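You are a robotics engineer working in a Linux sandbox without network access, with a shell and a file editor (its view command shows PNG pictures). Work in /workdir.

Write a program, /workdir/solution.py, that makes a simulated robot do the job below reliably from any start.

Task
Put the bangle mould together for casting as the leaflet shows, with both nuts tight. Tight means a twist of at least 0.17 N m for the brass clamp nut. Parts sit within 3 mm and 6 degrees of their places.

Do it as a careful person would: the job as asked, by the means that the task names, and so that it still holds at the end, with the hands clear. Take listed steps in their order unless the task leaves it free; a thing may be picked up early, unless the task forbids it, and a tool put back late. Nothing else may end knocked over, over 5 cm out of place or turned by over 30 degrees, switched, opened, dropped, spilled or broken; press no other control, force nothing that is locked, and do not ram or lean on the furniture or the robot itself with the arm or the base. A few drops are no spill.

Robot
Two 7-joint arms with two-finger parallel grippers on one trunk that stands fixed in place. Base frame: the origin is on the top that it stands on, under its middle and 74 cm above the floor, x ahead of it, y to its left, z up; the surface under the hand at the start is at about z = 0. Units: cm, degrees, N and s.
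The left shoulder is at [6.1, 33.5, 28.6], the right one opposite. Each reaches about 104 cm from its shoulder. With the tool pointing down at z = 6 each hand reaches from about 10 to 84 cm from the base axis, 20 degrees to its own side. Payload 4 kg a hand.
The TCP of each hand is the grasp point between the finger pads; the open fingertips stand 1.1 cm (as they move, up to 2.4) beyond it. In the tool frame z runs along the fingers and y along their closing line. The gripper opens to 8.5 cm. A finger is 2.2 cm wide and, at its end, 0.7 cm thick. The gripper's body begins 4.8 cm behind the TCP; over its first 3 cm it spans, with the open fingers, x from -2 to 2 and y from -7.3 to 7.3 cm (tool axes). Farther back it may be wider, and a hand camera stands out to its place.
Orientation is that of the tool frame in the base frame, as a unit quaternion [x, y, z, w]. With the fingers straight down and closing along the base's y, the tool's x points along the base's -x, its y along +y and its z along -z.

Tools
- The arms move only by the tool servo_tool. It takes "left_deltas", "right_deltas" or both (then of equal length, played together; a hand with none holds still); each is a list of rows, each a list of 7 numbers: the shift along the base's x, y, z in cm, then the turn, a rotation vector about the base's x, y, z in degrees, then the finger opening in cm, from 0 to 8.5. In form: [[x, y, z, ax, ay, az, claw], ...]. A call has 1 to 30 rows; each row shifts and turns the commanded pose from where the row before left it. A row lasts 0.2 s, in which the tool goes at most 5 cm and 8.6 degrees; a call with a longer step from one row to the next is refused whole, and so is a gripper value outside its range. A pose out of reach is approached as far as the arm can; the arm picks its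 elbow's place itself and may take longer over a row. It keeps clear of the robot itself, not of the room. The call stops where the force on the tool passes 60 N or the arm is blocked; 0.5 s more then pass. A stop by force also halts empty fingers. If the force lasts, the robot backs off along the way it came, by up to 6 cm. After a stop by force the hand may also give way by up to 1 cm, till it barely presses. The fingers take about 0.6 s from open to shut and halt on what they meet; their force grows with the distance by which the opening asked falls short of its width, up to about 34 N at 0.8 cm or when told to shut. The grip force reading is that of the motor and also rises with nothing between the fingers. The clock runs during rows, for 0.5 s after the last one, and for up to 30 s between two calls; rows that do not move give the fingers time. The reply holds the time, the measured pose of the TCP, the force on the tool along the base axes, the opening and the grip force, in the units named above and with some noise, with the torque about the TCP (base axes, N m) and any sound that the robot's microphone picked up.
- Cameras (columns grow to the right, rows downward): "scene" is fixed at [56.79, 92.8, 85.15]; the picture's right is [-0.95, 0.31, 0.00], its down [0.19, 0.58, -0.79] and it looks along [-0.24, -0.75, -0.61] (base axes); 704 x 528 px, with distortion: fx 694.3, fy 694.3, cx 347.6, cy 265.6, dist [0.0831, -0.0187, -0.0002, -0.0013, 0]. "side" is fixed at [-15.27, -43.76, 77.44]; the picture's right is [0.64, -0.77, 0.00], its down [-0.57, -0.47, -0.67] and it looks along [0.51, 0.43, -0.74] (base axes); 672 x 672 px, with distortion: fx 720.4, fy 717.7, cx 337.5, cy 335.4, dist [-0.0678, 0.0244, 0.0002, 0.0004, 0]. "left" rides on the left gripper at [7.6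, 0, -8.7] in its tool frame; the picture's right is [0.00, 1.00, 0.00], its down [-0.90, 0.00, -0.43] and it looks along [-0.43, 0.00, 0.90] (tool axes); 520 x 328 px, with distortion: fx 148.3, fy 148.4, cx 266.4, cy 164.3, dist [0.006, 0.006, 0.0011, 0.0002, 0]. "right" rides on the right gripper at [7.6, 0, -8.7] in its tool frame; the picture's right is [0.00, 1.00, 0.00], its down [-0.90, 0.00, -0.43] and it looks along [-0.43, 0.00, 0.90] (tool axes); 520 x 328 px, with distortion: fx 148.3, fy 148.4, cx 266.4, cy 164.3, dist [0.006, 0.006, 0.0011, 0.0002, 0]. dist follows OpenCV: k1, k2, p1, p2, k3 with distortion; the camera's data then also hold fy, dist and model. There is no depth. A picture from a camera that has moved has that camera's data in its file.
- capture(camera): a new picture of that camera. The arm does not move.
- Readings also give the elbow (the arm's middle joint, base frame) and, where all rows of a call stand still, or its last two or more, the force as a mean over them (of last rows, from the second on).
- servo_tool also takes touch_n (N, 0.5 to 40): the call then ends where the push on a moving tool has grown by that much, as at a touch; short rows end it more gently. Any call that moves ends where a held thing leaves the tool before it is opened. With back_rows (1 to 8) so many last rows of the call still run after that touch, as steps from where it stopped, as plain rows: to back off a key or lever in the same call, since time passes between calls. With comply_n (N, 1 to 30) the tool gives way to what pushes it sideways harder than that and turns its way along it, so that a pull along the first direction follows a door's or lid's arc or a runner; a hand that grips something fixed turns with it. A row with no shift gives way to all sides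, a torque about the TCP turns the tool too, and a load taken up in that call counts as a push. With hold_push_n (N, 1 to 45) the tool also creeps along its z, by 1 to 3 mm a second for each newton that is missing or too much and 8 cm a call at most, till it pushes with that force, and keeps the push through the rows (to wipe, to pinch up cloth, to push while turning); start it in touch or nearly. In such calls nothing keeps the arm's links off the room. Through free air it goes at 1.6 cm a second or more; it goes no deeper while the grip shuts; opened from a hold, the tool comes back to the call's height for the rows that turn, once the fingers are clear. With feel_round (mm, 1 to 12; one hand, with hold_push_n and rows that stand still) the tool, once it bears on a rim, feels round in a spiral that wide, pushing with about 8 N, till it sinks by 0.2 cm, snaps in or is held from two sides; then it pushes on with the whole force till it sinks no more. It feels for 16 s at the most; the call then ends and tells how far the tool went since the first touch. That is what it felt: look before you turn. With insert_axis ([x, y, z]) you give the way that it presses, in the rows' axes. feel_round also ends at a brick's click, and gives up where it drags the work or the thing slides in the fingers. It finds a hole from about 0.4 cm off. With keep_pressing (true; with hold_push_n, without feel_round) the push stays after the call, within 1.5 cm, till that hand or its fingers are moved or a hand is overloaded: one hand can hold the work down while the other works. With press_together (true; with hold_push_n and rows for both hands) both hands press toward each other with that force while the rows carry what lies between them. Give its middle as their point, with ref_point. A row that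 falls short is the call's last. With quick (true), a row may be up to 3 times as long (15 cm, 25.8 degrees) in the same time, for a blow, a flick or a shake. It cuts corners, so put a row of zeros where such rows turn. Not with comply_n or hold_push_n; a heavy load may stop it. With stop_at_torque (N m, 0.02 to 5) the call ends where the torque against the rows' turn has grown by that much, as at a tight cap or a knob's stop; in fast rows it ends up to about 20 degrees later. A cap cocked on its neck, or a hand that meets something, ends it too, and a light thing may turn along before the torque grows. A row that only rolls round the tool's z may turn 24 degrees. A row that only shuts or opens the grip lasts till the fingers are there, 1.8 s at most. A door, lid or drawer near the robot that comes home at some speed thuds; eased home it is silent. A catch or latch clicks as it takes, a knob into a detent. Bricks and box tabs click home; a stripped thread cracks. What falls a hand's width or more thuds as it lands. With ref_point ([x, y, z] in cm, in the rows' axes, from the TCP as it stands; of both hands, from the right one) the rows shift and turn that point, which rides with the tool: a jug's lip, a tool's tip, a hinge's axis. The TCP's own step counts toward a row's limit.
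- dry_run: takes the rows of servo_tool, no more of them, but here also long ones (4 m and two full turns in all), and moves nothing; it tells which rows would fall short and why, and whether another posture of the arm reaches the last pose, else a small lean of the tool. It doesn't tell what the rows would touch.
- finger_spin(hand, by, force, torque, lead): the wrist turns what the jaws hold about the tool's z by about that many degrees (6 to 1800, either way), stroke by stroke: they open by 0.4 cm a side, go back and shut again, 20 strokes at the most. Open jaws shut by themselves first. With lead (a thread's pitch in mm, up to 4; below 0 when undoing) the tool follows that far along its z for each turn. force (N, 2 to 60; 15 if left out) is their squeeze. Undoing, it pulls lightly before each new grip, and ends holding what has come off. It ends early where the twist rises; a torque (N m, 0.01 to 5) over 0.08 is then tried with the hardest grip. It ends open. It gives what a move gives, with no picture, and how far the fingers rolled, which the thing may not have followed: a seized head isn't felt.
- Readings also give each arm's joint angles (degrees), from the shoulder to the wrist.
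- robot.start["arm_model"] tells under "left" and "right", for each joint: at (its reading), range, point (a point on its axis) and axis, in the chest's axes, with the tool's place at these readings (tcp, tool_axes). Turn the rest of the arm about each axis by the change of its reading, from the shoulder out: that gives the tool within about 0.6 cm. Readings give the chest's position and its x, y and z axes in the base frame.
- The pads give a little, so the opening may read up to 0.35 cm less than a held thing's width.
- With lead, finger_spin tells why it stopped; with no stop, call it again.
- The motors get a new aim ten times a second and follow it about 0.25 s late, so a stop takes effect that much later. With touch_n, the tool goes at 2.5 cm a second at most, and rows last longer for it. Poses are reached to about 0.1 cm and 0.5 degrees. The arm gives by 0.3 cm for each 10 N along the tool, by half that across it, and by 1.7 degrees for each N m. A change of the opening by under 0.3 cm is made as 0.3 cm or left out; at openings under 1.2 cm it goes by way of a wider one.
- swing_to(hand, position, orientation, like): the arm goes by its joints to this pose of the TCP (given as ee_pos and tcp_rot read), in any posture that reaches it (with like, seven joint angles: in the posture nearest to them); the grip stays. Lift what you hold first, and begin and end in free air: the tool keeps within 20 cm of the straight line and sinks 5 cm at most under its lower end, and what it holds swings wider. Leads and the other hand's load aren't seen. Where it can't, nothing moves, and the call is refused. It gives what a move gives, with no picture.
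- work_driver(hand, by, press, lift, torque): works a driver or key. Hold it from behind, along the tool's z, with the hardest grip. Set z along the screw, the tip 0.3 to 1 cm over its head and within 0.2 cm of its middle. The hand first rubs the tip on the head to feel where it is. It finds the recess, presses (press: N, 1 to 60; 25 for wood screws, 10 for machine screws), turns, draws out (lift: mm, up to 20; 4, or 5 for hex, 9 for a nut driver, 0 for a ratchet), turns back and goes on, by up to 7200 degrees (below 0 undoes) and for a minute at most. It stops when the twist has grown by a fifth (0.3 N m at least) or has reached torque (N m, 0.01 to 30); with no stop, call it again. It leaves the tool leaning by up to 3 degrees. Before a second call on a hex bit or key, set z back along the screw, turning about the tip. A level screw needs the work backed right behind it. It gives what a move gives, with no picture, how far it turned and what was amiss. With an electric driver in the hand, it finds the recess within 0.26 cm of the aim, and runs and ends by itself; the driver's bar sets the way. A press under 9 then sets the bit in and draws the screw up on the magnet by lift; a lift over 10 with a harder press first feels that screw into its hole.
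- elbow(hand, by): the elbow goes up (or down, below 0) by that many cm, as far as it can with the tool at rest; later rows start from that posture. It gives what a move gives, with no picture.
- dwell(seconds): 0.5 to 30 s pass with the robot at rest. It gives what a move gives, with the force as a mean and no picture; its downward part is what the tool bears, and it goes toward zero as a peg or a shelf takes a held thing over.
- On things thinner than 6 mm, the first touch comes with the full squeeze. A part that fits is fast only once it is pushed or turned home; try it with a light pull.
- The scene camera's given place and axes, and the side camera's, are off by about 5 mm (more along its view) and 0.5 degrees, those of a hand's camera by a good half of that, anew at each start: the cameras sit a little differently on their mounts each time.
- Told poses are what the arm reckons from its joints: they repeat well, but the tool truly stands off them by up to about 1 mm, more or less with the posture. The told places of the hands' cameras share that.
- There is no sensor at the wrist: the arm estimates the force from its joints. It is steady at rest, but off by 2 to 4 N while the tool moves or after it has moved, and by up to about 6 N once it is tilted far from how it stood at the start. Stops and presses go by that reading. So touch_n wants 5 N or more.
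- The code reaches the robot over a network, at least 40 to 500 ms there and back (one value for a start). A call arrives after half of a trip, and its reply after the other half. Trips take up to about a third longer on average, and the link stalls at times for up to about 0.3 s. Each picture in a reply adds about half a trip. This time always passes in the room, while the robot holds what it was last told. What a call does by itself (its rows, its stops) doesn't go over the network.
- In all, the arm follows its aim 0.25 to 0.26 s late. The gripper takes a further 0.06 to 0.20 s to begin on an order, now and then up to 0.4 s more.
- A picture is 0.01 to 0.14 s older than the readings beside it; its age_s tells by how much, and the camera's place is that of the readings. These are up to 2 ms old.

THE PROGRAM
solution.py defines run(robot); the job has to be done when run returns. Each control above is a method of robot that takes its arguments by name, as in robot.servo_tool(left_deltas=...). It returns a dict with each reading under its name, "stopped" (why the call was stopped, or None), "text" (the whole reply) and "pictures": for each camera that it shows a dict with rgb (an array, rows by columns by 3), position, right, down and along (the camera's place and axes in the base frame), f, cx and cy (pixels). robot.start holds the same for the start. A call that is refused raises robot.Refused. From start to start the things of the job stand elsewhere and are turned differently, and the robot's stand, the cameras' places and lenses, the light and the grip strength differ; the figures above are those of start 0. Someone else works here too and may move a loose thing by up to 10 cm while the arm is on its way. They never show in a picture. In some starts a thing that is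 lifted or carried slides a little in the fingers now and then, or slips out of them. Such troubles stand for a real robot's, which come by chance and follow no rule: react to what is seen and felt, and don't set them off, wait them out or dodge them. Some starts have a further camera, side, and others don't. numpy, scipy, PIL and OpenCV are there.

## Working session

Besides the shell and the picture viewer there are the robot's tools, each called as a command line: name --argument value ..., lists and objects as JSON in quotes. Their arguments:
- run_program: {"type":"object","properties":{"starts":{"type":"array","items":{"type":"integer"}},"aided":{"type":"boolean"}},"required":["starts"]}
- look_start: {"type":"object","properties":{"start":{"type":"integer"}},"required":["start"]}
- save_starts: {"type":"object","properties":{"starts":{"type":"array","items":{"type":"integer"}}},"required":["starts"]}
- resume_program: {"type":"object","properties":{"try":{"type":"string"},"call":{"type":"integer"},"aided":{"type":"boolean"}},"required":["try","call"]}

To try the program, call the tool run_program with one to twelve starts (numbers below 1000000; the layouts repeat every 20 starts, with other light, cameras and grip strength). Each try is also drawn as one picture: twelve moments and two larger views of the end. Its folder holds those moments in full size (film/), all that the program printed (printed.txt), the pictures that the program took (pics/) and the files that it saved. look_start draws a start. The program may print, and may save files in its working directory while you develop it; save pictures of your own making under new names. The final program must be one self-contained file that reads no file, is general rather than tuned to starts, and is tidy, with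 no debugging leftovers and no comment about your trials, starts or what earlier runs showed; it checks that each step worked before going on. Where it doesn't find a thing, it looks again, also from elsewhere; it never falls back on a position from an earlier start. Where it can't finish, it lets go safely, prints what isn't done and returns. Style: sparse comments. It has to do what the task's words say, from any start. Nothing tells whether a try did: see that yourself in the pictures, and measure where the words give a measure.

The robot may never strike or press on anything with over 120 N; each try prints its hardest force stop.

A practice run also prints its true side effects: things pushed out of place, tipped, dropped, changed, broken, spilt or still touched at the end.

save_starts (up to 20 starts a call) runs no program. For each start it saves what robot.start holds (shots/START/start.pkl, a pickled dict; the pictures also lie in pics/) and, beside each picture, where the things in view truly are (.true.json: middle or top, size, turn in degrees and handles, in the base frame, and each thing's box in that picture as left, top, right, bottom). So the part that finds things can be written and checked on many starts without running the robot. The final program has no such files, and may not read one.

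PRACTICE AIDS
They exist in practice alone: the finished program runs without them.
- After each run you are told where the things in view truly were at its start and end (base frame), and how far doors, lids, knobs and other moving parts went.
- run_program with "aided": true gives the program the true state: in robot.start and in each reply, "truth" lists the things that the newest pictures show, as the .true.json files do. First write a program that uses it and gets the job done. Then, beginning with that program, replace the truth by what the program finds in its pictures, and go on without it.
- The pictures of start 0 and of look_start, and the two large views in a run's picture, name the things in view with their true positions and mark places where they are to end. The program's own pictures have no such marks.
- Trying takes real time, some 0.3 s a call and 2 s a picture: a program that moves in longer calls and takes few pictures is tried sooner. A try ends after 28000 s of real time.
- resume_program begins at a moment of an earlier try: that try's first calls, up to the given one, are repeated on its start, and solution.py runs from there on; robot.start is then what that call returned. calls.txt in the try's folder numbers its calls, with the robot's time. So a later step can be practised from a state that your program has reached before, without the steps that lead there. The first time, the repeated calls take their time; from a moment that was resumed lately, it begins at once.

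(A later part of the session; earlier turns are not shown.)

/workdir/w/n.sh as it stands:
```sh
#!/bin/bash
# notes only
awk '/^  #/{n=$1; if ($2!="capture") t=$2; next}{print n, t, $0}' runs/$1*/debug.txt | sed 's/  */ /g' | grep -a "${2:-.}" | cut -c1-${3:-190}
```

run_program --starts '[91,102,103,104,105,106,109,110,111,114,118,119]'

```text
start 91: the program ran to its end; ended at 1562 s after 573 calls; force stops 0; side effects: none; picture: runs/043_start91/film.png
truly, at the start (base frame, cm): mould base plate middle [18.9, 6.7, 2.5], turned -54.0 degrees; mould core middle [18.7, 31.7, 3.2], turned -97.0 degrees; pink half shell middle [29.4, 35.6, 1.5], turned -97.0 degrees; pink half shell middle [28.1, 25.3, 1.5], turned 83.0 degrees; blue mould plate middle [29.8, -15.0, 1.6], turned -90.0 degrees; orange pouring cone middle [17.3, -29.6, 2.1], turned -32.0 degrees; green vent tube middle [20.3, -28.0, 0.6], turned -6.0 degrees; brass clamp nut middle [21.2, -22.3, 1.8], turned 27.0 degrees; brass clamp nut middle [22.1, -13.2, 1.8], turned -130.0 degrees; leaflet middle [52.8, 6.8, 13.3], turned -91.0 degrees; black felt tray middle [25.8, -15.0, 0.9], turned -90.0 degrees; grey felt tray middle [24.8, 30.9, 0.6], turned -97.0 degrees
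truly, at the end (base frame, cm): mould base plate middle [18.9, 6.7, 2.5], turned -54.0 degrees; mould core middle [18.9, 6.7, 3.9], turned -157.0 degrees; pink half shell middle [17.3, 9.0, 2.2], turned 126.0 degrees; pink half shell middle [20.6, 4.3, 2.2], turned -54.0 degrees; blue mould plate middle [18.8, 6.6, 4.3], turned 126.0 degrees; orange pouring cone middle [16.0, 4.6, 5.3], turned -76.0 degrees; green vent tube middle [21.7, 8.7, 5.2], turned -82.0 degrees; brass clamp nut middle [16.0, 10.7, 5.3], turned -70.0 degrees; brass clamp nut middle [21.7, 2.7, 5.3], turned -114.0 degrees; grey felt tray middle [24.8, 30.9, 0.6], turned -97.0 degrees; black felt tray middle [25.8, -15.0, 0.9], turned -90.0 degrees; leaflet middle [52.8, 6.8, 13.3], turned -91.0 degrees
The mould is put together and both nuts are tight.

start 102: the program ran to its end; ended at 1126 s after 418 calls; force stops 0; side effects: none; picture: runs/043_start102/film.png
truly, at the start (base frame, cm): mould base plate middle [28.4, 8.7, 2.5], turned 73.0 degrees; mould core middle [18.6, 27.4, 3.2], turned 94.0 degrees; pink half shell middle [30.9, 35.6, 1.5], turned -179.0 degrees; pink half shell middle [29.5, 25.8, 1.5], turned 92.0 degrees; blue mould plate middle [29.8, -15.0, 1.6], turned -90.0 degrees; orange pouring cone middle [27.6, -23.7, 2.6], turned -178.0 degrees; green vent tube middle [23.6, -29.7, 2.0], turned -131.0 degrees; brass clamp nut middle [17.5, -24.1, 1.8], turned 126.0 degrees; brass clamp nut middle [22.4, -16.6, 1.8], turned 93.0 degrees; leaflet middle [52.3, 7.1, 13.3], turned -90.0 degrees; grey felt tray middle [25.3, 30.8, 0.6], turned -88.0 degrees; black felt tray middle [25.8, -15.0, 0.9], turned -90.0 degrees
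truly, at the end (base frame, cm): mould base plate middle [28.4, 8.7, 2.5], turned 73.0 degrees; mould core middle [28.4, 8.7, 3.9], turned 83.0 degrees; pink half shell middle [29.2, 11.6, 2.2], turned 72.0 degrees; pink half shell middle [27.6, 5.9, 2.2], turned -108.0 degrees; blue mould plate middle [28.4, 8.8, 4.3], turned -107.0 degrees; orange pouring cone middle [31.7, 7.8, 5.3], turned 139.0 degrees; green vent tube middle [25.1, 9.9, 5.2], turned -116.0 degrees; brass clamp nut middle [29.8, 13.4, 5.3], turned 109.0 degrees; brass clamp nut middle [26.9, 4.0, 5.3], turned 106.0 degrees; grey felt tray middle [25.3, 30.9, 0.6], turned -87.0 degrees; black felt tray middle [25.8, -15.0, 0.9], turned -90.0 degrees; leaflet middle [52.3, 7.1, 13.3], turned -90.0 degrees
The mould is put together and both nuts are tight.

start 103: the program ran to its end; ended at 1266 s after 476 calls; force stops 0; side effects: none; picture: runs/043_start103/film.png
truly, at the start (base frame, cm): mould base plate middle [36.5, -2.2, 2.5], turned 134.0 degrees; mould core middle [28.2, 19.7, 3.2], turned -85.0 degrees; pink half shell middle [38.6, 25.0, 1.5], turned 101.0 degrees; pink half shell middle [38.8, 15.4, 1.5], turned 95.0 degrees; blue mould plate middle [39.8, -25.0, 1.6], turned -90.0 degrees; orange pouring cone middle [31.7, -17.2, 2.6], turned 81.0 degrees; green vent tube middle [32.4, -22.0, 1.1], turned -89.0 degrees; brass clamp nut middle [32.6, -38.0, 1.3], turned -70.0 degrees; brass clamp nut middle [27.8, -31.1, 1.8], turned -89.0 degrees; leaflet middle [61.6, -3.9, 13.3], turned -86.0 degrees; grey felt tray middle [34.4, 20.2, 0.6], turned -85.0 degrees; black felt tray middle [35.8, -25.0, 0.9], turned -90.0 degrees
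truly, at the end (base frame, cm): mould base plate middle [36.5, -2.2, 2.5], turned 135.0 degrees; mould core middle [36.4, -2.2, 3.9], turned -158.0 degrees; pink half shell middle [34.5, -0.2, 2.2], turned 135.0 degrees; pink half shell middle [38.6, -4.3, 2.2], turned -45.0 degrees; blue mould plate middle [36.4, -2.2, 4.3], turned -45.0 degrees; orange pouring cone middle [38.9, 0.2, 5.3], turned 156.0 degrees; green vent tube middle [33.9, -4.7, 5.2], turned -172.0 degrees; brass clamp nut middle [39.9, -5.7, 5.3], turned -70.0 degrees; brass clamp nut middle [33.0, 1.2, 5.3], turned 31.0 degrees; black felt tray middle [35.8, -25.0, 0.9], turned -90.0 degrees; grey felt tray middle [34.4, 20.2, 0.6], turned -85.0 degrees
The mould is put together and both nuts are tight.

start 104: the program ran to its end; ended at 1121 s after 428 calls; force stops 0; side effects: none; picture: runs/043_start104/film.png
truly, at the start (base frame, cm): mould base plate middle [31.7, 2.6, 2.5], turned -13.0 degrees; mould core middle [24.0, 18.4, 3.2], turned -37.0 degrees; pink half shell middle [34.6, 30.9, 1.5], turned -87.0 degrees; pink half shell middle [35.1, 20.6, 1.5], turned 93.0 degrees; blue mould plate middle [35.6, -17.8, 1.6], turned -85.0 degrees; orange pouring cone middle [24.9, -22.5, 1.6], turned 17.0 degrees; green vent tube middle [21.5, -34.0, 2.0], turned -166.0 degrees; brass clamp nut middle [34.6, -33.2, 1.3], turned -25.0 degrees; brass clamp nut middle [29.6, -32.3, 1.3], turned -16.0 degrees; leaflet middle [56.3, 6.6, 13.3], turned -90.0 degrees; black felt tray middle [31.6, -18.1, 0.9], turned -85.0 degrees; grey felt tray middle [30.8, 25.6, 0.6], turned -87.0 degrees
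truly, at the end (base frame, cm): mould base plate middle [31.7, 2.6, 2.5], turned -13.0 degrees; mould core middle [31.7, 2.6, 3.9], turned -38.0 degrees; pink half shell middle [28.8, 3.1, 2.2], turned 166.0 degrees; pink half shell middle [34.6, 1.9, 2.2], turned -12.0 degrees; blue mould plate middle [31.7, 2.6, 4.3], turned 167.0 degrees; orange pouring cone middle [30.9, -0.7, 5.3], turned -150.0 degrees; green vent tube middle [32.5, 6.0, 5.2], turned -89.0 degrees; brass clamp nut middle [26.9, 3.7, 5.3], turned -11.0 degrees; brass clamp nut middle [36.5, 1.5, 5.3], turned -60.0 degrees; grey felt tray middle [30.8, 25.6, 0.6], turned -87.0 degrees; black felt tray middle [31.6, -18.1, 0.9], turned -85.0 degrees; leaflet middle [56.3, 6.6, 13.3], turned -90.0 degrees
The mould is put together and both nuts are tight.

start 105: the program ran to its end; ended at 1082 s after 388 calls; force stops 0; side effects: none; picture: runs/043_start105/film.png
truly, at the start (base frame, cm): mould base plate middle [24.9, 7.3, 2.5], turned -123.0 degrees; mould core middle [18.5, 28.3, 3.2], turned 2.0 degrees; pink half shell middle [28.9, 35.6, 1.5], turned -84.0 degrees; pink half shell middle [30.0, 25.3, 1.5], turned 96.0 degrees; blue mould plate middle [29.8, -15.0, 1.6], turned -90.0 degrees; orange pouring cone middle [25.3, -29.7, 2.1], turned 40.0 degrees; green vent tube middle [28.5, -6.6, 2.5], turned 84.0 degrees; brass clamp nut middle [16.3, -5.8, 1.8], turned 48.0 degrees; brass clamp nut middle [30.9, -28.5, 1.3], turned 40.0 degrees; leaflet middle [51.6, 15.0, 13.3], turned -90.0 degrees; grey felt tray middle [25.4, 30.0, 0.6], turned -84.0 degrees; black felt tray middle [25.8, -15.0, 0.9], turned -90.0 degrees
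truly, at the end (base frame, cm): mould base plate middle [24.9, 7.3, 2.5], turned -123.0 degrees; mould core middle [24.9, 7.3, 3.9], turned -44.0 degrees; pink half shell middle [23.3, 4.8, 2.2], turned -123.0 degrees; pink half shell middle [26.4, 9.8, 2.2], turned 57.0 degrees; blue mould plate middle [24.9, 7.4, 4.3], turned 57.0 degrees; orange pouring cone middle [21.9, 9.2, 5.3], turned 38.0 degrees; green vent tube middle [27.7, 5.5, 5.2], turned 84.0 degrees; brass clamp nut middle [27.5, 11.5, 5.3], turned 110.0 degrees; brass clamp nut middle [22.3, 3.2, 5.3], turned 106.0 degrees; grey felt tray middle [25.4, 30.0, 0.6], turned -84.0 degrees; black felt tray middle [25.8, -15.0, 0.9], turned -90.0 degrees; leaflet middle [51.6, 15.0, 13.3], turned -90.0 degrees
The mould is put together and both nuts are tight.

start 106: the program ran to its end; ended at 1056 s after 386 calls; force stops 0; side effects: none; picture: runs/043_start106/film.png
truly, at the start (base frame, cm): mould base plate middle [32.6, 5.5, 2.5], turned 5.0 degrees; mould core middle [28.0, 28.5, 3.2], turned -89.0 degrees; pink half shell middle [38.1, 33.8, 1.5], turned -89.0 degrees; pink half shell middle [38.3, 23.5, 1.5], turned 91.0 degrees; blue mould plate middle [38.3, -12.6, 1.6], turned -107.0 degrees; orange pouring cone middle [29.0, -8.8, 3.1], turned -88.0 degrees; green vent tube middle [29.6, -29.5, 2.0], turned -103.0 degrees; brass clamp nut middle [41.4, -24.4, 1.8], turned 24.0 degrees; brass clamp nut middle [34.0, -23.2, 1.8], turned 148.0 degrees; leaflet middle [61.8, 10.4, 13.3], turned -88.0 degrees; black felt tray middle [36.7, -15.0, 0.9], turned -88.0 degrees; grey felt tray middle [34.2, 28.6, 0.6], turned -89.0 degrees
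truly, at the end (base frame, cm): mould base plate middle [32.6, 5.4, 2.5], turned 5.0 degrees; mould core middle [32.6, 5.5, 3.9], turned -119.0 degrees; pink half shell middle [29.8, 5.2, 2.2], turned -175.0 degrees; pink half shell middle [35.6, 5.7, 2.2], turned 5.0 degrees; blue mould plate middle [32.6, 5.4, 4.3], turned 5.0 degrees; orange pouring cone middle [32.3, 8.9, 5.3], turned -28.0 degrees; green vent tube middle [32.9, 2.0, 5.2], turned -57.0 degrees; brass clamp nut middle [37.5, 5.9, 5.3], turned 34.0 degrees; brass clamp nut middle [27.8, 5.0, 5.3], turned 67.0 degrees; grey felt tray middle [34.2, 28.6, 0.6], turned -89.0 degrees; black felt tray middle [36.7, -15.0, 0.9], turned -88.0 degrees; leaflet middle [61.8, 10.4, 13.3], turned -88.0 degrees
The mould is put together and both nuts are tight.

start 109: the program ran to its end; ended at 1087 s after 439 calls; force stops 0; side effects: none; picture: runs/043_start109/film.png
truly, at the start (base frame, cm): mould base plate middle [27.0, 14.7, 2.5], turned 172.0 degrees; mould core middle [18.6, 34.9, 3.2], turned -94.0 degrees; pink half shell middle [29.1, 39.4, 1.5], turned -94.0 degrees; pink half shell middle [28.4, 29.0, 1.5], turned 86.0 degrees; blue mould plate middle [29.0, -7.8, 1.6], turned -88.0 degrees; orange pouring cone middle [19.7, -4.1, 2.6], turned 79.0 degrees; green vent tube middle [28.5, -23.1, 2.0], turned 49.0 degrees; brass clamp nut middle [18.6, -24.1, 1.3], turned 34.0 degrees; brass clamp nut middle [18.9, -17.0, 1.8], turned -121.0 degrees; leaflet middle [49.6, 16.8, 13.3], turned -93.0 degrees; black felt tray middle [25.0, -7.9, 0.9], turned -88.0 degrees; grey felt tray middle [24.8, 34.5, 0.6], turned -94.0 degrees
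truly, at the end (base frame, cm): mould base plate middle [27.0, 14.6, 2.5], turned 172.0 degrees; mould core middle [27.0, 14.6, 3.9], turned -154.0 degrees; pink half shell middle [24.2, 15.0, 2.2], turned 173.0 degrees; pink half shell middle [30.0, 14.2, 2.2], turned -7.0 degrees; blue mould plate middle [27.0, 14.6, 4.3], turned -7.0 degrees; orange pouring cone middle [27.5, 18.0, 5.3], turned -61.0 degrees; green vent tube middle [26.6, 11.1, 5.2], turned 66.0 degrees; brass clamp nut middle [22.2, 15.3, 5.3], turned 2.0 degrees; brass clamp nut middle [31.9, 14.0, 5.3], turned -176.0 degrees; grey felt tray middle [24.8, 34.5, 0.6], turned -94.0 degrees; leaflet middle [49.6, 16.8, 13.3], turned -93.0 degrees; black felt tray middle [25.0, -7.9, 0.9], turned -88.0 degrees
The mould is put together and both nuts are tight.

start 110: the program ran to its end; ended at 1140 s after 456 calls; force stops 0; side effects: none; picture: runs/043_start110/film.png
truly, at the start (base frame, cm): mould base plate middle [19.9, 4.7, 2.5], turned 104.0 degrees; mould core middle [18.8, 24.2, 3.2], turned 38.0 degrees; pink half shell middle [29.8, 31.2, 1.5], turned -90.0 degrees; pink half shell middle [30.0, 18.5, 1.5], turned 90.0 degrees; blue mould plate middle [29.3, -14.5, 1.6], turned -11.0 degrees; orange pouring cone middle [18.1, -11.8, 3.1], turned -88.0 degrees; green vent tube middle [18.7, -34.3, 2.0], turned 132.0 degrees; brass clamp nut middle [27.8, -32.2, 1.3], turned -95.0 degrees; brass clamp nut middle [20.7, -26.2, 1.8], turned -88.0 degrees; leaflet middle [50.5, 11.5, 13.3], turned -87.0 degrees; black felt tray middle [25.7, -18.1, 0.9], turned -88.0 degrees
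truly, at the end (base frame, cm): mould base plate middle [19.9, 4.7, 2.5], turned 104.0 degrees; mould core middle [19.8, 4.7, 3.9], turned 7.0 degrees; pink half shell middle [20.5, 1.9, 2.2], turned -75.0 degrees; pink half shell middle [19.1, 7.6, 2.2], turned 104.0 degrees; blue mould plate middle [19.8, 4.8, 4.3], turned -76.0 degrees; orange pouring cone middle [23.2, 5.6, 5.3], turned -119.0 degrees; green vent tube middle [16.4, 4.0, 5.2], turned 98.0 degrees; brass clamp nut middle [18.7, 9.5, 5.3], turned 169.0 degrees; brass clamp nut middle [21.1, 0.0, 5.3], turned -41.0 degrees; grey felt tray middle [25.8, 26.0, 0.6], turned -90.0 degrees; black felt tray middle [25.8, -18.1, 0.9], turned -88.0 degrees; leaflet middle [50.5, 11.5, 13.3], turned -87.0 degrees
The mould is put together and both nuts are tight.

start 111: the program ran to its end; ended at 1199 s after 432 calls; force stops 0; side effects: none; picture: runs/043_start111/film.png
truly, at the start (base frame, cm): mould base plate middle [18.9, 6.7, 2.5], turned -54.0 degrees; mould core middle [18.6, 31.7, 3.2], turned -97.0 degrees; pink half shell middle [29.4, 35.6, 1.5], turned -97.0 degrees; pink half shell middle [28.1, 25.3, 1.5], turned 83.0 degrees; blue mould plate middle [29.8, -15.0, 1.6], turned -90.0 degrees; orange pouring cone middle [17.3, -29.6, 2.1], turned -31.0 degrees; green vent tube middle [20.3, -28.0, 0.6], turned -6.0 degrees; brass clamp nut middle [21.2, -22.3, 1.8], turned 27.0 degrees; brass clamp nut middle [22.1, -13.2, 1.8], turned -130.0 degrees; leaflet middle [52.8, 6.8, 13.3], turned -91.0 degrees; black felt tray middle [25.8, -15.0, 0.9], turned -90.0 degrees; grey felt tray middle [24.8, 30.9, 0.6], turned -97.0 degrees
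truly, at the end (base frame, cm): mould base plate middle [18.9, 6.7, 2.5], turned -55.0 degrees; mould core middle [18.9, 6.7, 3.9], turned -158.0 degrees; pink half shell middle [17.4, 9.1, 2.2], turned 127.0 degrees; pink half shell middle [20.6, 4.3, 2.2], turned -54.0 degrees; blue mould plate middle [18.9, 6.8, 4.3], turned 125.0 degrees; orange pouring cone middle [16.1, 4.8, 5.3], turned -61.0 degrees; green vent tube middle [21.7, 8.7, 5.2], turned -83.0 degrees; brass clamp nut middle [16.1, 10.7, 5.3], turned -72.0 degrees; brass clamp nut middle [21.7, 2.7, 5.3], turned -102.0 degrees; grey felt tray middle [24.8, 30.9, 0.6], turned -97.0 degrees; black felt tray middle [25.8, -15.0, 0.9], turned -90.0 degrees; leaflet middle [52.8, 6.8, 13.3], turned -91.0 degrees
The mould is put together and both nuts are tight.

start 114: the program ran to its end; ended at 1210 s after 441 calls; force stops 0; side effects: none; picture: runs/043_start114/film.png
truly, at the start (base frame, cm): mould base plate middle [31.1, 2.7, 2.5], turned 126.0 degrees; mould core middle [27.6, 32.2, 3.2], turned 96.0 degrees; pink half shell middle [38.7, 31.7, 1.5], turned -86.0 degrees; pink half shell middle [32.9, 22.1, 1.5], turned -61.0 degrees; blue mould plate middle [39.8, -20.0, 1.6], turned -90.0 degrees; orange pouring cone middle [41.9, -32.4, 1.1], turned -126.0 degrees; green vent tube middle [36.9, -12.2, 2.5], turned -13.0 degrees; brass clamp nut middle [26.7, -28.9, 1.8], turned -142.0 degrees; brass clamp nut middle [28.5, -34.3, 1.3], turned -172.0 degrees; black felt tray middle [35.8, -20.0, 0.9], turned -90.0 degrees; leaflet middle [59.9, -4.9, 13.3], turned -92.0 degrees; grey felt tray middle [35.1, 26.2, 0.6], turned -86.0 degrees
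truly, at the end (base frame, cm): mould base plate middle [31.0, 2.7, 2.5], turned 126.0 degrees; mould core middle [31.0, 2.7, 3.9], turned 52.0 degrees; pink half shell middle [32.8, 0.3, 2.2], turned -56.0 degrees; pink half shell middle [29.3, 5.0, 2.2], turned 124.0 degrees; blue mould plate middle [31.0, 2.7, 4.3], turned -54.0 degrees; orange pouring cone middle [33.8, 4.7, 5.3], turned 85.0 degrees; green vent tube middle [28.2, 0.6, 5.2], turned -88.0 degrees; brass clamp nut middle [28.2, 6.7, 5.3], turned -57.0 degrees; brass clamp nut middle [33.9, -1.3, 5.3], turned -56.0 degrees; grey felt tray middle [35.1, 26.2, 0.6], turned -86.0 degrees; black felt tray middle [35.8, -20.0, 0.9], turned -90.0 degrees
The mould is put together and both nuts are tight.

start 118: the program ran to its end; ended at 1054 s after 390 calls; force stops 0; side effects: none; picture: runs/043_start118/film.png
truly, at the start (base frame, cm): mould base plate middle [21.2, 4.2, 2.5], turned -73.0 degrees; mould core middle [18.5, 22.3, 3.2], turned 38.0 degrees; pink half shell middle [29.8, 31.2, 1.5], turned -90.0 degrees; pink half shell middle [29.8, 20.8, 1.5], turned 90.0 degrees; blue mould plate middle [29.8, -20.0, 1.6], turned -90.0 degrees; orange pouring cone middle [18.3, -13.5, 3.1], turned -90.0 degrees; green vent tube middle [22.1, -21.0, 2.5], turned -146.0 degrees; brass clamp nut middle [18.3, -28.3, 1.8], turned -64.0 degrees; brass clamp nut middle [23.4, -35.0, 1.3], turned -53.0 degrees; leaflet middle [52.0, -1.3, 13.3], turned -94.0 degrees; black felt tray middle [25.8, -20.0, 0.9], turned -90.0 degrees
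truly, at the end (base frame, cm): mould base plate middle [21.2, 4.2, 2.5], turned -74.0 degrees; mould core middle [21.2, 4.2, 3.9], turned 22.0 degrees; pink half shell middle [21.9, 1.5, 2.2], turned -74.0 degrees; pink half shell middle [20.3, 7.1, 2.2], turned 107.0 degrees; blue mould plate middle [21.2, 4.3, 4.3], turned -74.0 degrees; orange pouring cone middle [24.5, 5.3, 5.3], turned -134.0 degrees; green vent tube middle [17.9, 3.3, 5.2], turned -116.0 degrees; brass clamp nut middle [22.5, -0.5, 5.3], turned -8.0 degrees; brass clamp nut middle [19.8, 8.9, 5.3], turned -3.0 degrees; grey felt tray middle [25.8, 26.0, 0.6], turned -90.0 degrees; black felt tray middle [25.8, -20.0, 0.9], turned -90.0 degrees; leaflet middle [52.0, -1.3, 13.3], turned -94.0 degrees
The mould is put together and both nuts are tight.

start 119: the program ran to its end; ended at 1220 s after 443 calls; force stops 0; side effects: none; picture: runs/043_start119/film.png
truly, at the start (base frame, cm): mould base plate middle [22.9, 4.6, 2.5], turned 165.0 degrees; mould core middle [18.1, 25.9, 3.2], turned -89.0 degrees; pink half shell middle [24.7, 33.5, 1.5], turned 92.0 degrees; pink half shell middle [28.5, 20.9, 1.5], turned 91.0 degrees; blue mould plate middle [29.8, -20.0, 1.6], turned -90.0 degrees; orange pouring cone middle [25.4, -29.9, 2.6], turned -26.0 degrees; green vent tube middle [21.7, -19.2, 2.5], turned -109.0 degrees; brass clamp nut middle [21.8, -23.2, 1.8], turned -143.0 degrees; brass clamp nut middle [30.5, -28.9, 1.8], turned 58.0 degrees; leaflet middle [48.8, 6.9, 13.3], turned -89.0 degrees; grey felt tray middle [24.3, 26.0, 0.6], turned -89.0 degrees; black felt tray middle [25.8, -20.0, 0.9], turned -90.0 degrees
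truly, at the end (base frame, cm): mould base plate middle [22.8, 4.5, 2.5], turned 165.0 degrees; mould core middle [22.8, 4.5, 3.9], turned -116.0 degrees; pink half shell middle [25.6, 3.8, 2.2], turned -16.0 degrees; pink half shell middle [19.9, 5.3, 2.2], turned 164.0 degrees; blue mould plate middle [22.8, 4.4, 4.3], turned -15.0 degrees; orange pouring cone middle [23.7, 7.7, 5.3], turned 38.0 degrees; green vent tube middle [21.9, 1.1, 5.2], turned -125.0 degrees; brass clamp nut middle [18.1, 5.8, 5.3], turned 88.0 degrees; brass clamp nut middle [27.5, 3.2, 5.3], turned 35.0 degrees; grey felt tray middle [24.3, 26.1, 0.6], turned -89.0 degrees; black felt tray middle [25.8, -20.0, 0.9], turned -90.0 degrees; leaflet middle [48.8, 6.9, 13.3], turned -89.0 degrees
The mould is put together and both nuts are tight.
```

```bash
cd /workdir; for s in 91 102 103 104 105 106 109 110 111 114 118 119; do echo "=== $s"; w/s.sh 043_start$s/ 2>/dev/null || true; done 2>&1 | cut -c1-260
```

```text
=== 91

=== 102

=== 103

=== 104

=== 105

=== 106

=== 109

=== 110

=== 111

=== 114

=== 118

=== 119
```

```bash
cd /workdir && for s in 91 102 103 104 105 106 109 110 111 114 118 119; do echo "=== $s"; w/s.sh 043_start$s ; done 2>&1 | cut -c1-260
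```

```text
=== 91
cal l 0.95 cal r 0.92 
#33 102.3 core l 19,32 y180 l25 L:0.0 
#68 184.4 half shell l 28,27 y173 l5 L:0.3 0.3 0.0 P:0.45 
#112 260.6 half shell l 29,34 y-7 l-5 #125 !the fingers missed the half shell 
#125 291.1 half shell l 29,34 y-7 l-5 #133 !the half shell keeps moving 
#133 300.0 half shell r 25,29 y35 l30 TURNED45 #149 CH [0.1 0. 0.13] 2.0 0.84  #149 !the half shell does not go into its place 
#156 376.9 half shell l 29,25 y45 l-5 L:0.0 P:0.49 
#202 457.9 plate r 30,-15 y-0 l0 #219 !the right arm: stopped (right hand): the held thing left the t 
#235 529.0 plate r 29,-10 y138 l0 RELAY #254 !the plate lies awkwardly 
#254 582.4 plate r 30,-15 y-0 l0 #261 !the plate keeps moving 
#261 598.3 plate r 29,-15 y0 l0 #276 !the right arm: stopped in row 3 (right hand): the held thing l 
#293 654.2 plate r 29,-15 y0 l0 L:0.0 
#326 715.4 nut r 22,-13 y270 l0 G:-0.01 L:-0.1 
#361 769.3 nut r 21,-22 y210 l15 G:-0.03 L:-0.0 
#396 824.0 SPIN left N4.55/0.82 N3.98/0.84 
#421 1053.4 SPIN right N4.59/0.63 N4.01/0.63 
#446 1289.8 pouring cone r 18,-29 y195 l30 RELAY #466 !the vent tube lies awkwardly 
#466 1340.0 vent tube l 20,-28 y-99 l30 RELAY #482 CH [ 0.3 -0. 0.51] 0.0 0.75  #489 !the vent tube lies awkwardly 
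#489 1414.7 vent tube l 29,28 y75 l-35 G:-0.04 L:-0.0 
#528 1485.2 pouring cone r 30,-15 y255 l0 G:-0.03 L:0.0 
#564 1542.7 REVIEW
=== 102
cal l 0.97 cal r 0.94 
#33 102.2 core l 19,27 y150 l25 #55 !the left arm: stopped in row 4 (left hand): the held thing lef 
#70 180.8 core l 29,18 y105 l0 L:-0.1 
#103 245.7 half shell l 29,36 y-89 l15 L:0.0 P:0.43 
#142 309.7 half shell l 30,28 y182 l5 L:0.0 P:0.47 
#186 376.7 plate r 30,-15 y180 l0 #204 CH [0.02 0. 0.27] -0.0 0.73  L:-0.0 
#220 433.4 nut r 22,-17 y225 l5 G:-0.01 L:-0.0 
#255 488.4 nut r 18,-24 y210 l20 G:-0.01 L:0.2 -0.0 
#293 545.2 SPIN right N4.59/0.62 N4.00/0.68 
#317 777.8 SPIN right N4.58/0.63 N3.97/0.66 
#341 1003.9 vent tube r 24,-30 y195 l15 G:0.0 L:-0.0 
#376 1058.1 pouring cone r 28,-24 y210 l5 G:-0.02 L:-0.0 
#411 1111.4 REVIEW
=== 103
cal l 0.96 cal r 0.93 
#33 98.9 core l 28,20 y195 l0 #47 !the left arm: stopped in row 4 (left hand): the held thing lef 
#62 171.0 core l 28,20 y195 l0 #78 !the left arm: stopped (left hand): the held thing left the too 
#94 243.8 core l 30,15 y180 l0 #111 !the left arm: stopped (left hand): the held thing left the too 
#127 329.8 core l 29,5 y165 l0 L:0.0 
#161 398.7 half shell l 39,17 y185 l0 #182 CH [-0.01 0. 0.47] 0.0 0.69  L:0.0 P:0.02 
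#198 455.1 half shell l 38,27 y191 l0 L:0.0 P:0.39 
#243 519.0 plate r 40,-25 y180 l0 #265 CH [ 0.12 -0. 0.01] -1.3 0.79  L:0.0 
#277 568.0 nut r 33,-38 y120 l0 G:-0.01 L:-0.0 
#312 617.5 nut r 28,-31 y180 l10 G:0.02 L:-0.0 
#347 669.9 SPIN right N4.67/0.70 N4.11/0.68 
#371 897.9 SPIN left N4.57/0.56 N4.00/0.58 
#396 1130.2 vent tube r 35,-22 y0 l-45 G:0.04 L:-0.0 
#433 1196.8 pouring cone r 32,-17 y165 l0 G:0.01 L:-0.1 
#468 1249.3 REVIEW
=== 104
cal l 0.96 cal r 0.97 
#33 100.6 core l 24,18 y135 l5 L:-0.0 
#68 171.1 half shell l 35,22 y183 l0 L:0.0 P:0.48 
#105 229.8 half shell l 35,29 y183 l0 #116 !something is in the way of the half shell 
#116 250.0 half shell l 35,29 y183 l15 #124 !the half shell keeps moving 
#124 259.4 half shell l 29,29 y181 l5 L:0.0 P:0.43 #170 SQ[2.69 1.36] 
#188 353.3 plate r 36,-18 y185 l0 L:0.0 
#221 404.6 nut r 35,-33 y135 l0 G:0.02 L:-0.1 
#256 458.3 nut r 30,-32 y180 l5 G:-0.01 L:0.2 -0.1 
#294 516.8 SPIN right N4.53/0.59 N3.89/0.58 
#320 754.8 SPIN right N4.52/0.68 N3.90/0.66 
#344 982.5 vent tube r 22,-34 y180 l20 G:0.03 L:-0.0 
#379 1034.6 pouring cone r 25,-25 y-84 l-50 G:0.03 L:0.6 0.5 -0.1 
#420 1107.6 REVIEW
=== 105
cal l 0.98 cal r 0.97 
#33 104.1 core l 19,28 y165 l25 L:0.0 
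#68 189.1 half shell l 29,34 y186 l5 L:0.0 P:0.39 
#107 253.2 half shell l 30,27 y186 l5 L:0.0 P:0.48 
#152 317.0 plate r 30,-15 y180 l0 L:0.4 0.4 0.0 
#193 382.2 nut r 16,-6 y165 l0 G:0.02 L:-0.0 
#228 445.5 nut r 31,-28 y150 l0 G:0.01 L:-0.1 
#263 497.3 SPIN right N4.48/0.71 N3.89/0.68 
#287 728.9 SPIN right N4.51/0.67 N3.88/0.71 
#311 955.8 vent tube r 28,-7 y180 l0 G:0.0 L:-0.0 
#346 1010.6 pouring cone r 25,-30 y195 l10 G:0.02 L:0.0 
#381 1066.2 REVIEW
=== 106
cal l 0.96 cal r 0.93 
#33 102.2 core l 28,28 y165 l5 L:-0.0 
#68 177.9 half shell l 38,25 y181 l0 L:0.0 P:0.51 
#105 235.4 half shell l 38,32 y181 l0 L:0.0 P:0.51 
#150 298.3 plate r 38,-13 y163 l0 L:0.4 0.4 -0.0 
#191 361.9 nut r 41,-24 y150 l0 G:0.0 L:-0.0 
#226 413.9 nut r 34,-23 y240 l0 G:0.02 L:-0.1 
#261 471.1 SPIN right N4.63/0.67 N4.06/0.69 
#285 707.3 SPIN right N4.55/0.63 N3.96/0.61 
#309 937.0 vent tube r 30,-30 y195 l5 G:-0.03 L:-0.0 
#344 988.4 pouring cone r 29,-9 y180 l0 G:-0.02 L:0.0 
#379 1040.0 REVIEW
=== 109
cal l 0.95 cal r 0.94 
#33 98.9 core l 19,35 y195 l25 L:0.0 
#68 170.7 half shell l 29,31 y176 l5 L:0.0 P:0.40 
#105 227.2 half shell l 29,38 y176 l5 L:0.0 P:0.44 
#150 286.7 plate r 29,-8 y182 l0 #172 CH [0.11 0. 0.03] -1.4 0.73  L:-0.1 
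#184 336.8 nut r 19,-17 y225 l10 G:-0.02 L:0.0 
#219 386.2 nut r 19,-24 y210 l20 G:0.01 L:0.0 
#256 437.2 SPIN right N4.59/0.66 N4.06/0.70 
#280 673.6 SPIN right N4.55/0.70 N3.91/0.73 
#304 899.4 vent tube r 28,-23 y210 l5 #325 CH [-0.01 -0. -0.15] 0.0 0.92  G:-0.03 L:-0.0 
#341 950.1 pouring cone r 20,-4 y270 l0 G:-0.01 L:0.7 0.6 0.7 0.6 0.6 0.5 0.5 #390 CH [-0.01 0. -0.09] 17.5 0.80  G:-0.03 L:0.7 0.7 0.7 0.7 0.7 0.7 -0.0 
#432 1073.4 REVIEW
=== 110
cal l 0.98 cal r 0.93 
#33 96.8 core l 19,24 y150 l20 L:-0.0 
#68 160.6 half shell l 30,20 y180 l0 L:0.3 0.0 P:0.47 
#112 224.6 half shell l 30,29 y180 l5 L:0.0 P:0.41 
#157 285.1 plate r 29,-14 y259 l0 #172 CH [ 0.1 0. -0.01] -1.3 0.72  L:0.1 
#191 334.9 nut r 28,-32 y180 l10 G:-0.02 L:-0.0 
#226 389.9 nut r 21,-26 y210 l20 #243 CH [0.08 0. 0.19] -0.0 0.82  G:0.02 L:-0.1 
#261 440.0 SPIN left N4.57/0.78 N3.95/0.77 
#288 678.7 SPIN right N4.54/0.66 N3.95/0.67 
#313 912.2 vent tube r 19,-34 y180 l25 #329 !the right arm: stopped (right hand): the held thing left the t 
#345 963.7 vent tube r 26,-23 y64 l-40 #357 !the fingers missed the vent tube 
#357 996.5 vent tube r 26,-23 y63 l-40 #364 !the vent tube keeps moving 
#364 1004.4 vent tube r 33,-22 y65 l-40 G:0.06 L:-0.0 
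#400 1062.4 pouring cone r 18,-12 y225 l0 G:0.06 L:0.7 0.7 0.7 0.7 -0.0 
#449 1126.1 REVIEW
=== 111
cal l 0.95 cal r 0.97 
#33 98.1 core l 19,32 y180 l25 L:0.0 
#68 179.9 half shell l 28,27 y172 l5 L:0.0 P:0.45 
#105 244.9 half shell l 29,34 y-7 l-5 L:0.0 P:0.44 
#151 314.6 plate r 30,-15 y-0 l0 L:0.0 
#185 376.5 nut r 22,-13 y255 l0 G:0.01 L:-0.0 
#220 426.4 nut r 21,-22 y210 l15 G:0.01 L:0.0 
#255 478.8 SPIN left N4.53/0.82 N3.93/0.81 
#280 706.0 SPIN right N4.48/0.59 N3.89/0.60 
#305 942.4 pouring cone r 18,-29 y195 l30 RELAY #325 !the vent tube lies awkwardly 
#325 988.0 vent tube l 20,-28 y-99 l30 RELAY #341 CH [-0.11 0. -0.17] -0.0 0.74  #348 !the vent tube lies awkwardly 
#348 1061.8 vent tube l 29,28 y75 l-40 G:0.02 L:-0.0 
#387 1129.3 pouring cone r 30,-15 y240 l0 G:-0.01 L:-0.0 
#423 1181.9 REVIEW
=== 114
cal l 0.96 cal r 0.94 
#33 106.1 core l 28,32 y180 l10 #46 !the fingers missed the core 
#46 157.7 core l 28,32 y180 l10 #53 !the core keeps moving 
#53 166.9 core l 30,30 y180 l5 L:0.0 
#87 216.9 half shell l 39,30 y184 l0 L:0.0 P:0.45 
#125 280.2 half shell l 34,21 y209 l0 L:0.3 0.0 P:0.50 
#173 355.1 plate r 40,-20 y180 l0 #195 CH [0.12 0. 0.02] -1.3 0.84  L:-0.0 
#207 411.4 nut r 29,-34 y165 l5 G:0.01 L:-0.0 
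#243 471.4 nut r 27,-29 y195 l10 G:-0.0 L:-0.1 
#278 528.8 SPIN right N4.58/0.67 N3.97/0.69 
#302 765.9 SPIN left N4.58/0.68 N4.02/0.69 
#327 997.6 vent tube r 37,-12 y255 l0 G:-0.03 L:-0.0 
#363 1060.0 pouring cone r 44,-33 y-25 l-35 #388 !the pouring cone lies awkwardly 
#388 1123.0 pouring cone r 41,-22 y-60 l-45 #395 !the pouring cone keeps moving 
#395 1131.2 pouring cone r 41,-21 y-58 l-40 G:-0.0 L:-0.0 
#430 1193.1 REVIEW
=== 118
cal l 0.96 cal r 0.94 
#33 101.8 core l 19,22 y135 l20 L:0.0 
#68 176.7 half shell l 30,23 y180 l0 L:0.3 0.0 P:0.47 
#111 239.3 half shell l 30,29 y180 l5 L:0.0 P:0.37 
#157 304.1 plate r 30,-20 y180 l0 L:-0.0 
#191 353.8 nut r 24,-35 y180 l15 G:0.02 L:-0.0 
#226 408.9 nut r 19,-28 y195 l25 G:-0.02 L:-0.0 
#261 459.0 SPIN left N4.59/0.81 N4.01/0.81 
#288 701.4 SPIN right N4.57/0.65 N3.99/0.66 
#313 938.7 vent tube r 22,-21 y210 l10 G:0.0 L:-0.0 
#348 989.7 pouring cone r 18,-13 y240 l10 G:-0.04 L:-0.0 
#383 1039.1 REVIEW
=== 119
cal l 0.95 cal r 0.96 
#33 100.5 core l 18,26 y150 l25 #47 !the left arm: stopped in row 4 (left hand): the held thing lef 
#62 188.2 core l 19,26 y150 l25 #77 !the left arm: stopped in row 3 (left hand): the held thing lef 
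#93 264.3 core l 19,26 y150 l20 L:-0.0 
#128 342.1 half shell l 28,23 y182 l5 L:0.0 P:0.49 
#166 403.7 half shell l 25,35 y182 l15 L:0.0 P:0.42 
#211 469.1 plate r 30,-20 y180 l0 #230 CH [0.09 0. 0.02] -1.4 0.79  L:0.0 
#246 520.0 nut r 30,-29 y180 l0 G:0.02 L:-0.1 
#281 573.0 nut r 22,-23 y270 l20 G:-0.02 L:-0.1 
#316 627.7 SPIN left N4.67/0.67 N4.10/0.68 
#341 864.2 SPIN right N4.53/0.63 N3.88/0.66 
#366 1105.3 vent tube r 22,-19 y225 l10 G:-0.02 L:-0.0 
#401 1154.5 pouring cone r 25,-30 y195 l10 G:-0.04 L:-0.0 
#436 1204.3 REVIEW
```

```bash
cd /workdir && w/n.sh 043_start109 . 230 | awk '$1>="#341" && length($1)==4' | sed -n 1,70p
```

```text
#341 950.1 track plate [-0.01 -0.03 0. ] 0.20 m0.69 s0.65
#341 950.1 locate vent tube [26.54 11.09 5.11] t0 y-7.4 r0.84 m0.77 c0.78; [26.54 11.09 6.45] t0 y-7.5 r0.49 m0.54 c0.55;
#341 950.1 spigot 3.9999999999881375 -3.9999999999881375
#341 950.1 PICK pouring cone right [ 19.69 -4.12 5.92 270. 0. ] [ 64.37 27.84 0. 129.11 -0.01 23.05 25.64] 
#341 950.1 route 1.3 z11
#347 958.4 locate pouring cone [19.68 -4.16 2.79] t0 y-0.0 r1.02 m0.90 c0.88; [19.67 -4.2 4.16] t0 y0.0 r0.39 m0.43 c0.57;
#353 967.4 in hand [ 0.1 0. -0.09] -0.0 0.86 [0.86 0.86]
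#355 968.9 in hand [ 0. 0. -0.] -0.0 0.92 [0.92 0.92]
#355 968.9 route 0.8 z14
#358 980.0 in hand [-0.01 0. -0.04] -0.0 0.61 [0.61 0.64 0.61 0.63 0.64 0.63]
#360 982.5 in hand [-0.02 -0. -0.01] -0.0 0.68 [0.68 0.75]
#362 984.3 in hand [-0.01 0. 0. ] -0.0 0.72 [0.72 0.77]
#362 984.3 track plate [-0.05 0.04 0. ] -0.20 m0.78 s0.63
#362 984.3 PLACE pouring cone [27.5 17.89 8.46 90. -0.08] [ 66.96 45.47 0. 81. 0.03 53.6 -156.99]
#364 989.6 gauge -0.01
#368 995.5 lowered 0 0.69 [0. 0. 0.] 0.0
#371 999.3 lowered 1 0.63 [-0.06 0.05 0. ] -0.0
#374 1003.0 lowered 2 0.66 [ 0.01 -0.11 0. ] 0.0
#377 1006.8 lowered 3 0.59 [0.08 0.1 0. ] -0.0
#380 1010.3 lowered 4 0.6 [-0.15 -0.03 0. ] 0.0
#383 1014.1 lowered 5 0.51 [ 0.14 -0.09 0. ] -0.0
#386 1017.6 lowered 6 0.49 [ 0.09 -0.04 0. ] -0.0
#387 1018.6 route 0.1 z14
#390 1021.4 in hand [-0.01 0. -0.09] 17.5 0.80 CHANGED [0.37 0.46 0.33 0.8 ]
#392 1023.8 in hand [-0.01 -0. 0.01] 0.0 0.83 [0.83 0.82]
#394 1025.6 in hand [-0.02 0. 0.02] 0.0 0.68 [0.68 0.68 0.68 0.68 0.68 0.68]
#394 1025.6 track plate [-0.01 0. 0. ] 0.04 m0.79 s0.61
#394 1025.6 PLACE pouring cone [27.46 17.93 8.45 90. -0.08] [ 67.02 45.5 0. 80.96 0.03 53.61 -157.04]
#394 1025.6 route 0.1 z14
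#396 1029.0 in hand [-0.01 0. -0.01] 0.0 0.76 [0.76 0.77]
#398 1030.8 in hand [-0.01 0. 0. ] 0.0 0.78 [0.78 0.78]
#400 1032.5 in hand [-0.02 0. 0.01] -0.0 0.75 [0.75 0.75]
#400 1032.5 track plate [0.01 0.01 0. ] -0.04 m0.79 s0.62
#400 1032.5 PLACE pouring cone [ 27.69 17.5 8.29 120. 17.45] [ 58.03 41.41 0. 93.89 -24.89 38.99 -99.34]
#402 1037.7 gauge -0.03
#406 1043.6 lowered 0 0.71 [0. 0. 0.] 0.0
#409 1047.2 lowered 1 0.67 [-0.06 0.05 0. ] -0.0
#412 1050.7 lowered 2 0.72 [ 0.01 -0.11 0. ] 0.0
#415 1054.2 lowered 3 0.7 [0.08 0.1 0. ] -0.0
#418 1057.8 lowered 4 0.71 [-0.15 -0.03 0. ] 0.0
#421 1061.2 lowered 5 0.69 [ 0.14 -0.09 0. ] -0.0
#424 1065.4 lowered 6 -0.03 [-0.05 0.18 0. ] 0.0
#426 1068.5 route 1.2 z13
#432 1073.4 track plate [-0.03 0.02 0. ] 0.07 m0.75 s0.49
#432 1073.4 locate pouring cone [27.48 17.98 5.48] t0 y-7.6 r0.63 m0.64 c0.61; [27.48 17.98 5.47] t0 y0.0 r0.55 m0.64 c0.61;
#432 1073.4 REVIEW right [ 26.97 14.51 11. 165. 0. ]
#432 1073.4 route 1.3 z16
#438 1080.6 track plate [ 0.11 -0.02 0. ] -0.05 m0.81 s0.54
#438 1080.6 locate vent tube [26.58 11.1 5.23] t0 y-7.6 r0.80 m0.78 c0.68; [26.57 11.1 6.25] t0 y-7.6 r0.62 m0.64 c0.59;
#438 1080.6 spigot 3.999999995693908 -3.999999995693908
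#438 1080.6 locate pouring cone [27.47 17.95 5.5 ] t0 y-7.6 r0.62 m0.63 c0.62; [27.47 17.95 5.49] t0 y0.0 r0.54 m0.63 c0.62;
#438 1080.6 route 1.3 z25
```

```bash
cd /workdir && w/n.sh 043_start110 . 230 | awk '$1>="#400" && length($1)==4' | sed -n 1,40p; cat w/off.py | head -80
```

```text
#400 1062.4 track plate [-0.02 0.02 0. ] 0.03 m0.75 s0.56
#400 1062.4 locate vent tube [16.37 3.96 5.22] t0 y-76.2 r0.68 m0.63 c0.73; [16.41 3.95 5.6 ] t0 y0.0 r0.52 m0.56 c0.72;
#400 1062.4 spigot 3.9999999998910325 -3.9999999998910325
#400 1062.4 PICK pouring cone right [ 17.99 -11.81 6.01 225. 0. ] [ 40.68 25.4 -25. 141.68 35.38 18.24 -52.53] 
#400 1062.4 route 1.1 z22
#408 1076.2 locate pouring cone [ 18.08 -11.78 3.31] t0 y0.0 r0.88 m0.77 c0.87; [ 17.85 -11.96 4.07] t0 y0.0 r0.32 m0.35 c0.58;
#414 1084.8 in hand [-0. 0. 0.01] -0.0 0.75 [0.75 0.78]
#416 1086.3 in hand [-0.01 0. 0.06] 0.0 0.74 [0.74 0.74]
#416 1086.3 route 0.8 z14
#419 1089.9 in hand [-0. 0. 0.05] -0.0 0.72 [0.72 0.72]
#421 1091.6 in hand [-0.01 0. 0.04] -0.0 0.72 [0.72 0.74]
#423 1093.3 in hand [-0.01 0. 0.06] 0.0 0.78 [0.78 0.78]
#423 1093.3 track plate [ 0.25 -0.02 0. ] 0.62 m0.59 s0.53
#423 1093.3 PLACE pouring cone [ 23.06 5.62 8.48 195. 0.04] [ 65.93 32.59 0. 108.9 -0.06 38.54 -50.89]
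#425 1098.2 gauge 0.06
#429 1103.7 lowered 0 0.74 [0. 0. 0.] 0.0
#432 1107.1 lowered 1 0.74 [-0.06 0.05 0. ] -0.0
#435 1110.5 lowered 2 0.72 [ 0.01 -0.11 0. ] 0.0
#438 1113.9 lowered 3 0.7 [0.08 0.1 0. ] -0.0
#441 1118.1 lowered 4 -0.03 [-0.15 -0.03 0. ] 0.0
#443 1121.2 route 0.9 z13
#449 1126.1 track plate [0. 0.01 0. ] -0.54 m0.62 s0.52
#449 1126.1 locate pouring cone [23.14 5.61 5.53] t0 y-76.1 r0.88 m0.81 c0.77; [23.18 5.62 5.62] t0 y-76.1 r0.63 m0.73 c0.76;
#449 1126.1 REVIEW right [ 19.99 4.79 11. 285. 0. ]
#449 1126.1 route 1.3 z16
#455 1135.7 track plate [-0.18 -0.03 0. ] -0.01 m0.76 s0.55
#455 1135.7 locate vent tube [16.4 3.93 5.11] t0 y-76.1 r0.93 m0.88 c0.74; [16.42 3.94 6.29] t0 y-76.1 r0.63 m0.65 c0.60;
#455 1135.7 spigot 3.999999995750215 -3.999999995750215
#455 1135.7 locate pouring cone [23.15 5.56 5.49] t0 y-76.1 r0.76 m0.71 c0.74; [23.14 5.53 5.41] t0 y-76.1 r0.57 m0.68 c0.74;
#455 1135.7 route 1.3 z25
import sys,glob,pickle,json,types,os,time
for _f in 'a_motion b_vision c_parts d_plan e_find f_job'.split(): exec(open(f'src/{_f}.py').read())
np.set_printoptions(suppress=True,precision=3,linewidth=170)
def load(run,mounts=None):
    d=glob.glob(f'runs/{run}*')[0] if '_' not in run else 'runs/'+run
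    log=pickle.load(open(d+'/log.pkl','rb'))
    rob=types.SimpleNamespace(start=log[0][2]);arms={}
    for h in('left','right'):
        a=arms[h]=Arm(rob,h)
        for l in open(d+('/debug.txt' if os.path.exists(d+'/debug.txt') else '/printed.txt')):
            if l.startswith('calib '+h): a.mount=np.array(l.split('[')[1].split(']')[0].split(),float);a.calibrated=True
    files=[f for f in sorted(glob.glob(d+'/pics/*.png'),key=lambda f:int(f.split('/')[-1].split('_')[0])) if '/000_' not in f];V={}
    files=files[-sum(len(o['pictures']) for _,_,o in log[1:]):]
    for i,(name,kw,o) in enumerate(log[1:],1):
        if 't' in o:
            for a in arms.values(): a.read(o)
        for cam,pic in o['pictures'].items():
            f=files.pop(0)
            if cam in arms:
                pic=dict(pic,rgb=cv2.imread(f)[...,::-1]);v=View(arms[cam],pic);v.name=f'{i}';v.call=i;v.truth=o.get('truth');v.pic=pic;V[i]=v
    return arms,V,log
def draw(v,bodies,sc=3,crop=None,hand=False,at=None):
    im=v.rgb[...,::-1].astype(np.uint8).copy()
    if hand: im[~v.clear]=im[~v.clear]//2+np.array([90,0,0],np.uint8)
    im=cv2.resize(im,None,fx=sc,fy=sc,interpolation=cv2.INTER_CUBIC);U=[]
    for b in bodies:
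        P,T=b.shape.outline((v.camera()[0]-b.p)@b.R);uv=(v.project(b.at(P))+.5)*sc-.5;U.append(uv)
        for u in uv: cv2.circle(im,tuple(np.round(u*16).astype(int).tolist()),14,(255,0,255) if len(U)%2 else (255,255,0),-1,cv2.LINE_AA,4)
    if crop:
        c=(np.vstack(U).min(0)+np.vstack(U).max(0))/2 if at is None else v.project(np.array(at,float))*sc;im=cv2.getRectSubPix(im,(crop,crop),(float(round(c[0])),float(round(c[1]))))
    cv2.putText(im,v.name,(3,14),0,.5,(0,0,255),1);return im
def rect(v,o,ex,ey,w,h,ppc=60,grid=1):
    a=np.arange(-w/2,w/2,1/ppc);b=np.arange(h/2,-h/2,-1/ppc);A,B=np.meshgrid(a,b)
    uv=v.project(np.array(o,float)+A[...,None]*np.array(ex)+B[...,None]*np.array(ey)).astype(np.float32)
    im=np.clip(cv2.remap(v.rgb,uv,None,cv2.INTER_CUBIC),0,255)[...,::-1].astype(np.uint8).copy()
    if grid:
        for i in np.arange(-20,20,grid):
            for j in np.arange(-20,20,grid):
                cv2.drawMarker(im,(int(round((i+w/2)*ppc)),int(round((h/2-j)*ppc))),(255,255,0) if i and j else (255,0,255),cv2.MARKER_CROSS,5,1)
    cv2.putText(im,v.name,(3,14),0,.5,(0,0,255),1);return im
def sidev(v,o,axis,w,h,ppc=80,grid=.5):
    axis=np.array(axis,float);ex=unit(np.cross(o-v.camera()[0],axis));return rect(v,o,ex,axis,w,h,ppc,grid)
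def tile(ims,cols,out='w/a.png'):
    H=max(i.shape[0] for i in ims);W=max(i.shape[1] for i in ims)
    ims=[cv2.copyMakeBorder(i,0,H-i.shape[0],0,W-i.shape[1],0) for i in ims]
    while len(ims)%cols: ims.append(ims[0]*0)
    cv2.imwrite(out,np.vstack([np.hstack(ims[i:i+cols]) for i in range(0,len(ims),cols)]))
def tune(make,x0,bodies,names,sc=5,crop=300):
    def cost(x):
        c=0;sh=make(x)
        for b,vs in bodies:
            for v in vs:
                P,T=sh.outline((v.camera()[0]-b.p)@b.R);t,n,f,s=v.edges(b.at(P),T@b.R.T,3,sh.channels)
                r=((v.project(b.at(P))-t)*n).sum(1);c+=np.mean(np.where(f,np.log1p((r/.6)**2),2.5)[s])
        return c
    x=np.array(x0,float)
    for it in range(4):
        for b,vs in bodies: b.shape=make(x);fit([b],vs,(4,3,2))
        for i in range(len(x)):
            d=np.array([-.1,-.05,-.02,0,.02,.05,.1])/(1+(it>=2));x[i]+=d[np.argmin([cost(x+np.eye(len(x))[i]*k) for k in d])]
    print(dict(zip(names.split(),x.round(3).tolist())),[(b.p,round(b.match,2)) for b,_ in bodies])
    return [draw(v,[b],sc,crop) for b,vs in bodies for v in vs]
K={'mould base plate':BASE,'mould core':CORE,'pink half shell':SHELL,'blue mould plate':PLATE,'brass clamp nut':NUT,'green vent tube':VENT,'orange pouring cone':CONE}
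def topart(t):
    k=K[t['name']];R=turn([0,0,t['yaw']]);c=np.array(t['centre'],float)
    if t['tilt']>20: R=turn([0,0,t['yaw']+90])@turn([0,t['tilt'],0])
    return Part(k,c-R@[2.9*(k is SHELL),0,t['size'][2]/2],R)
LAY=pickle.load(open('w/layouts.pkl','rb'))
def truth(n): return [topart(t) for t in LAY[n%20] if t['name'] in K]
def survey(n): return load(f'01{4 if n<30 else 5}_start{n}')
note=print
def crop(v,at,sc=3,w=520,h=440):
    im=cv2.getRectSubPix(cv2.resize(v.rgb[...,::-1].astype(np.uint8),None,fx=sc,fy=sc,interpolation=cv2.INTER_CUBIC),(w,h),tuple(float(x) for x in v.project(np.array(at,float))*sc));cv2.putText(im,v.name,(3,14),0,.5,(0,0,255),1);return im

WALL=[58,63,53,63,58,53,53,63,67,48,58,53,53,67,58,63,63,53,58,58]
def room(job,n):
    L=[t for t in LAY[n%20] if t['name']=='leaflet'][0];f=np.array(L['centre'])*[1,1,0]-9.65*heading(L['yaw']+90);d=21*heading(L['yaw']+180)
    job.leaflet=np.array([f-d,f+d]);job.sides=[min(65,120-WALL[n%20]),min(65,WALL[n%20]-1)]
```

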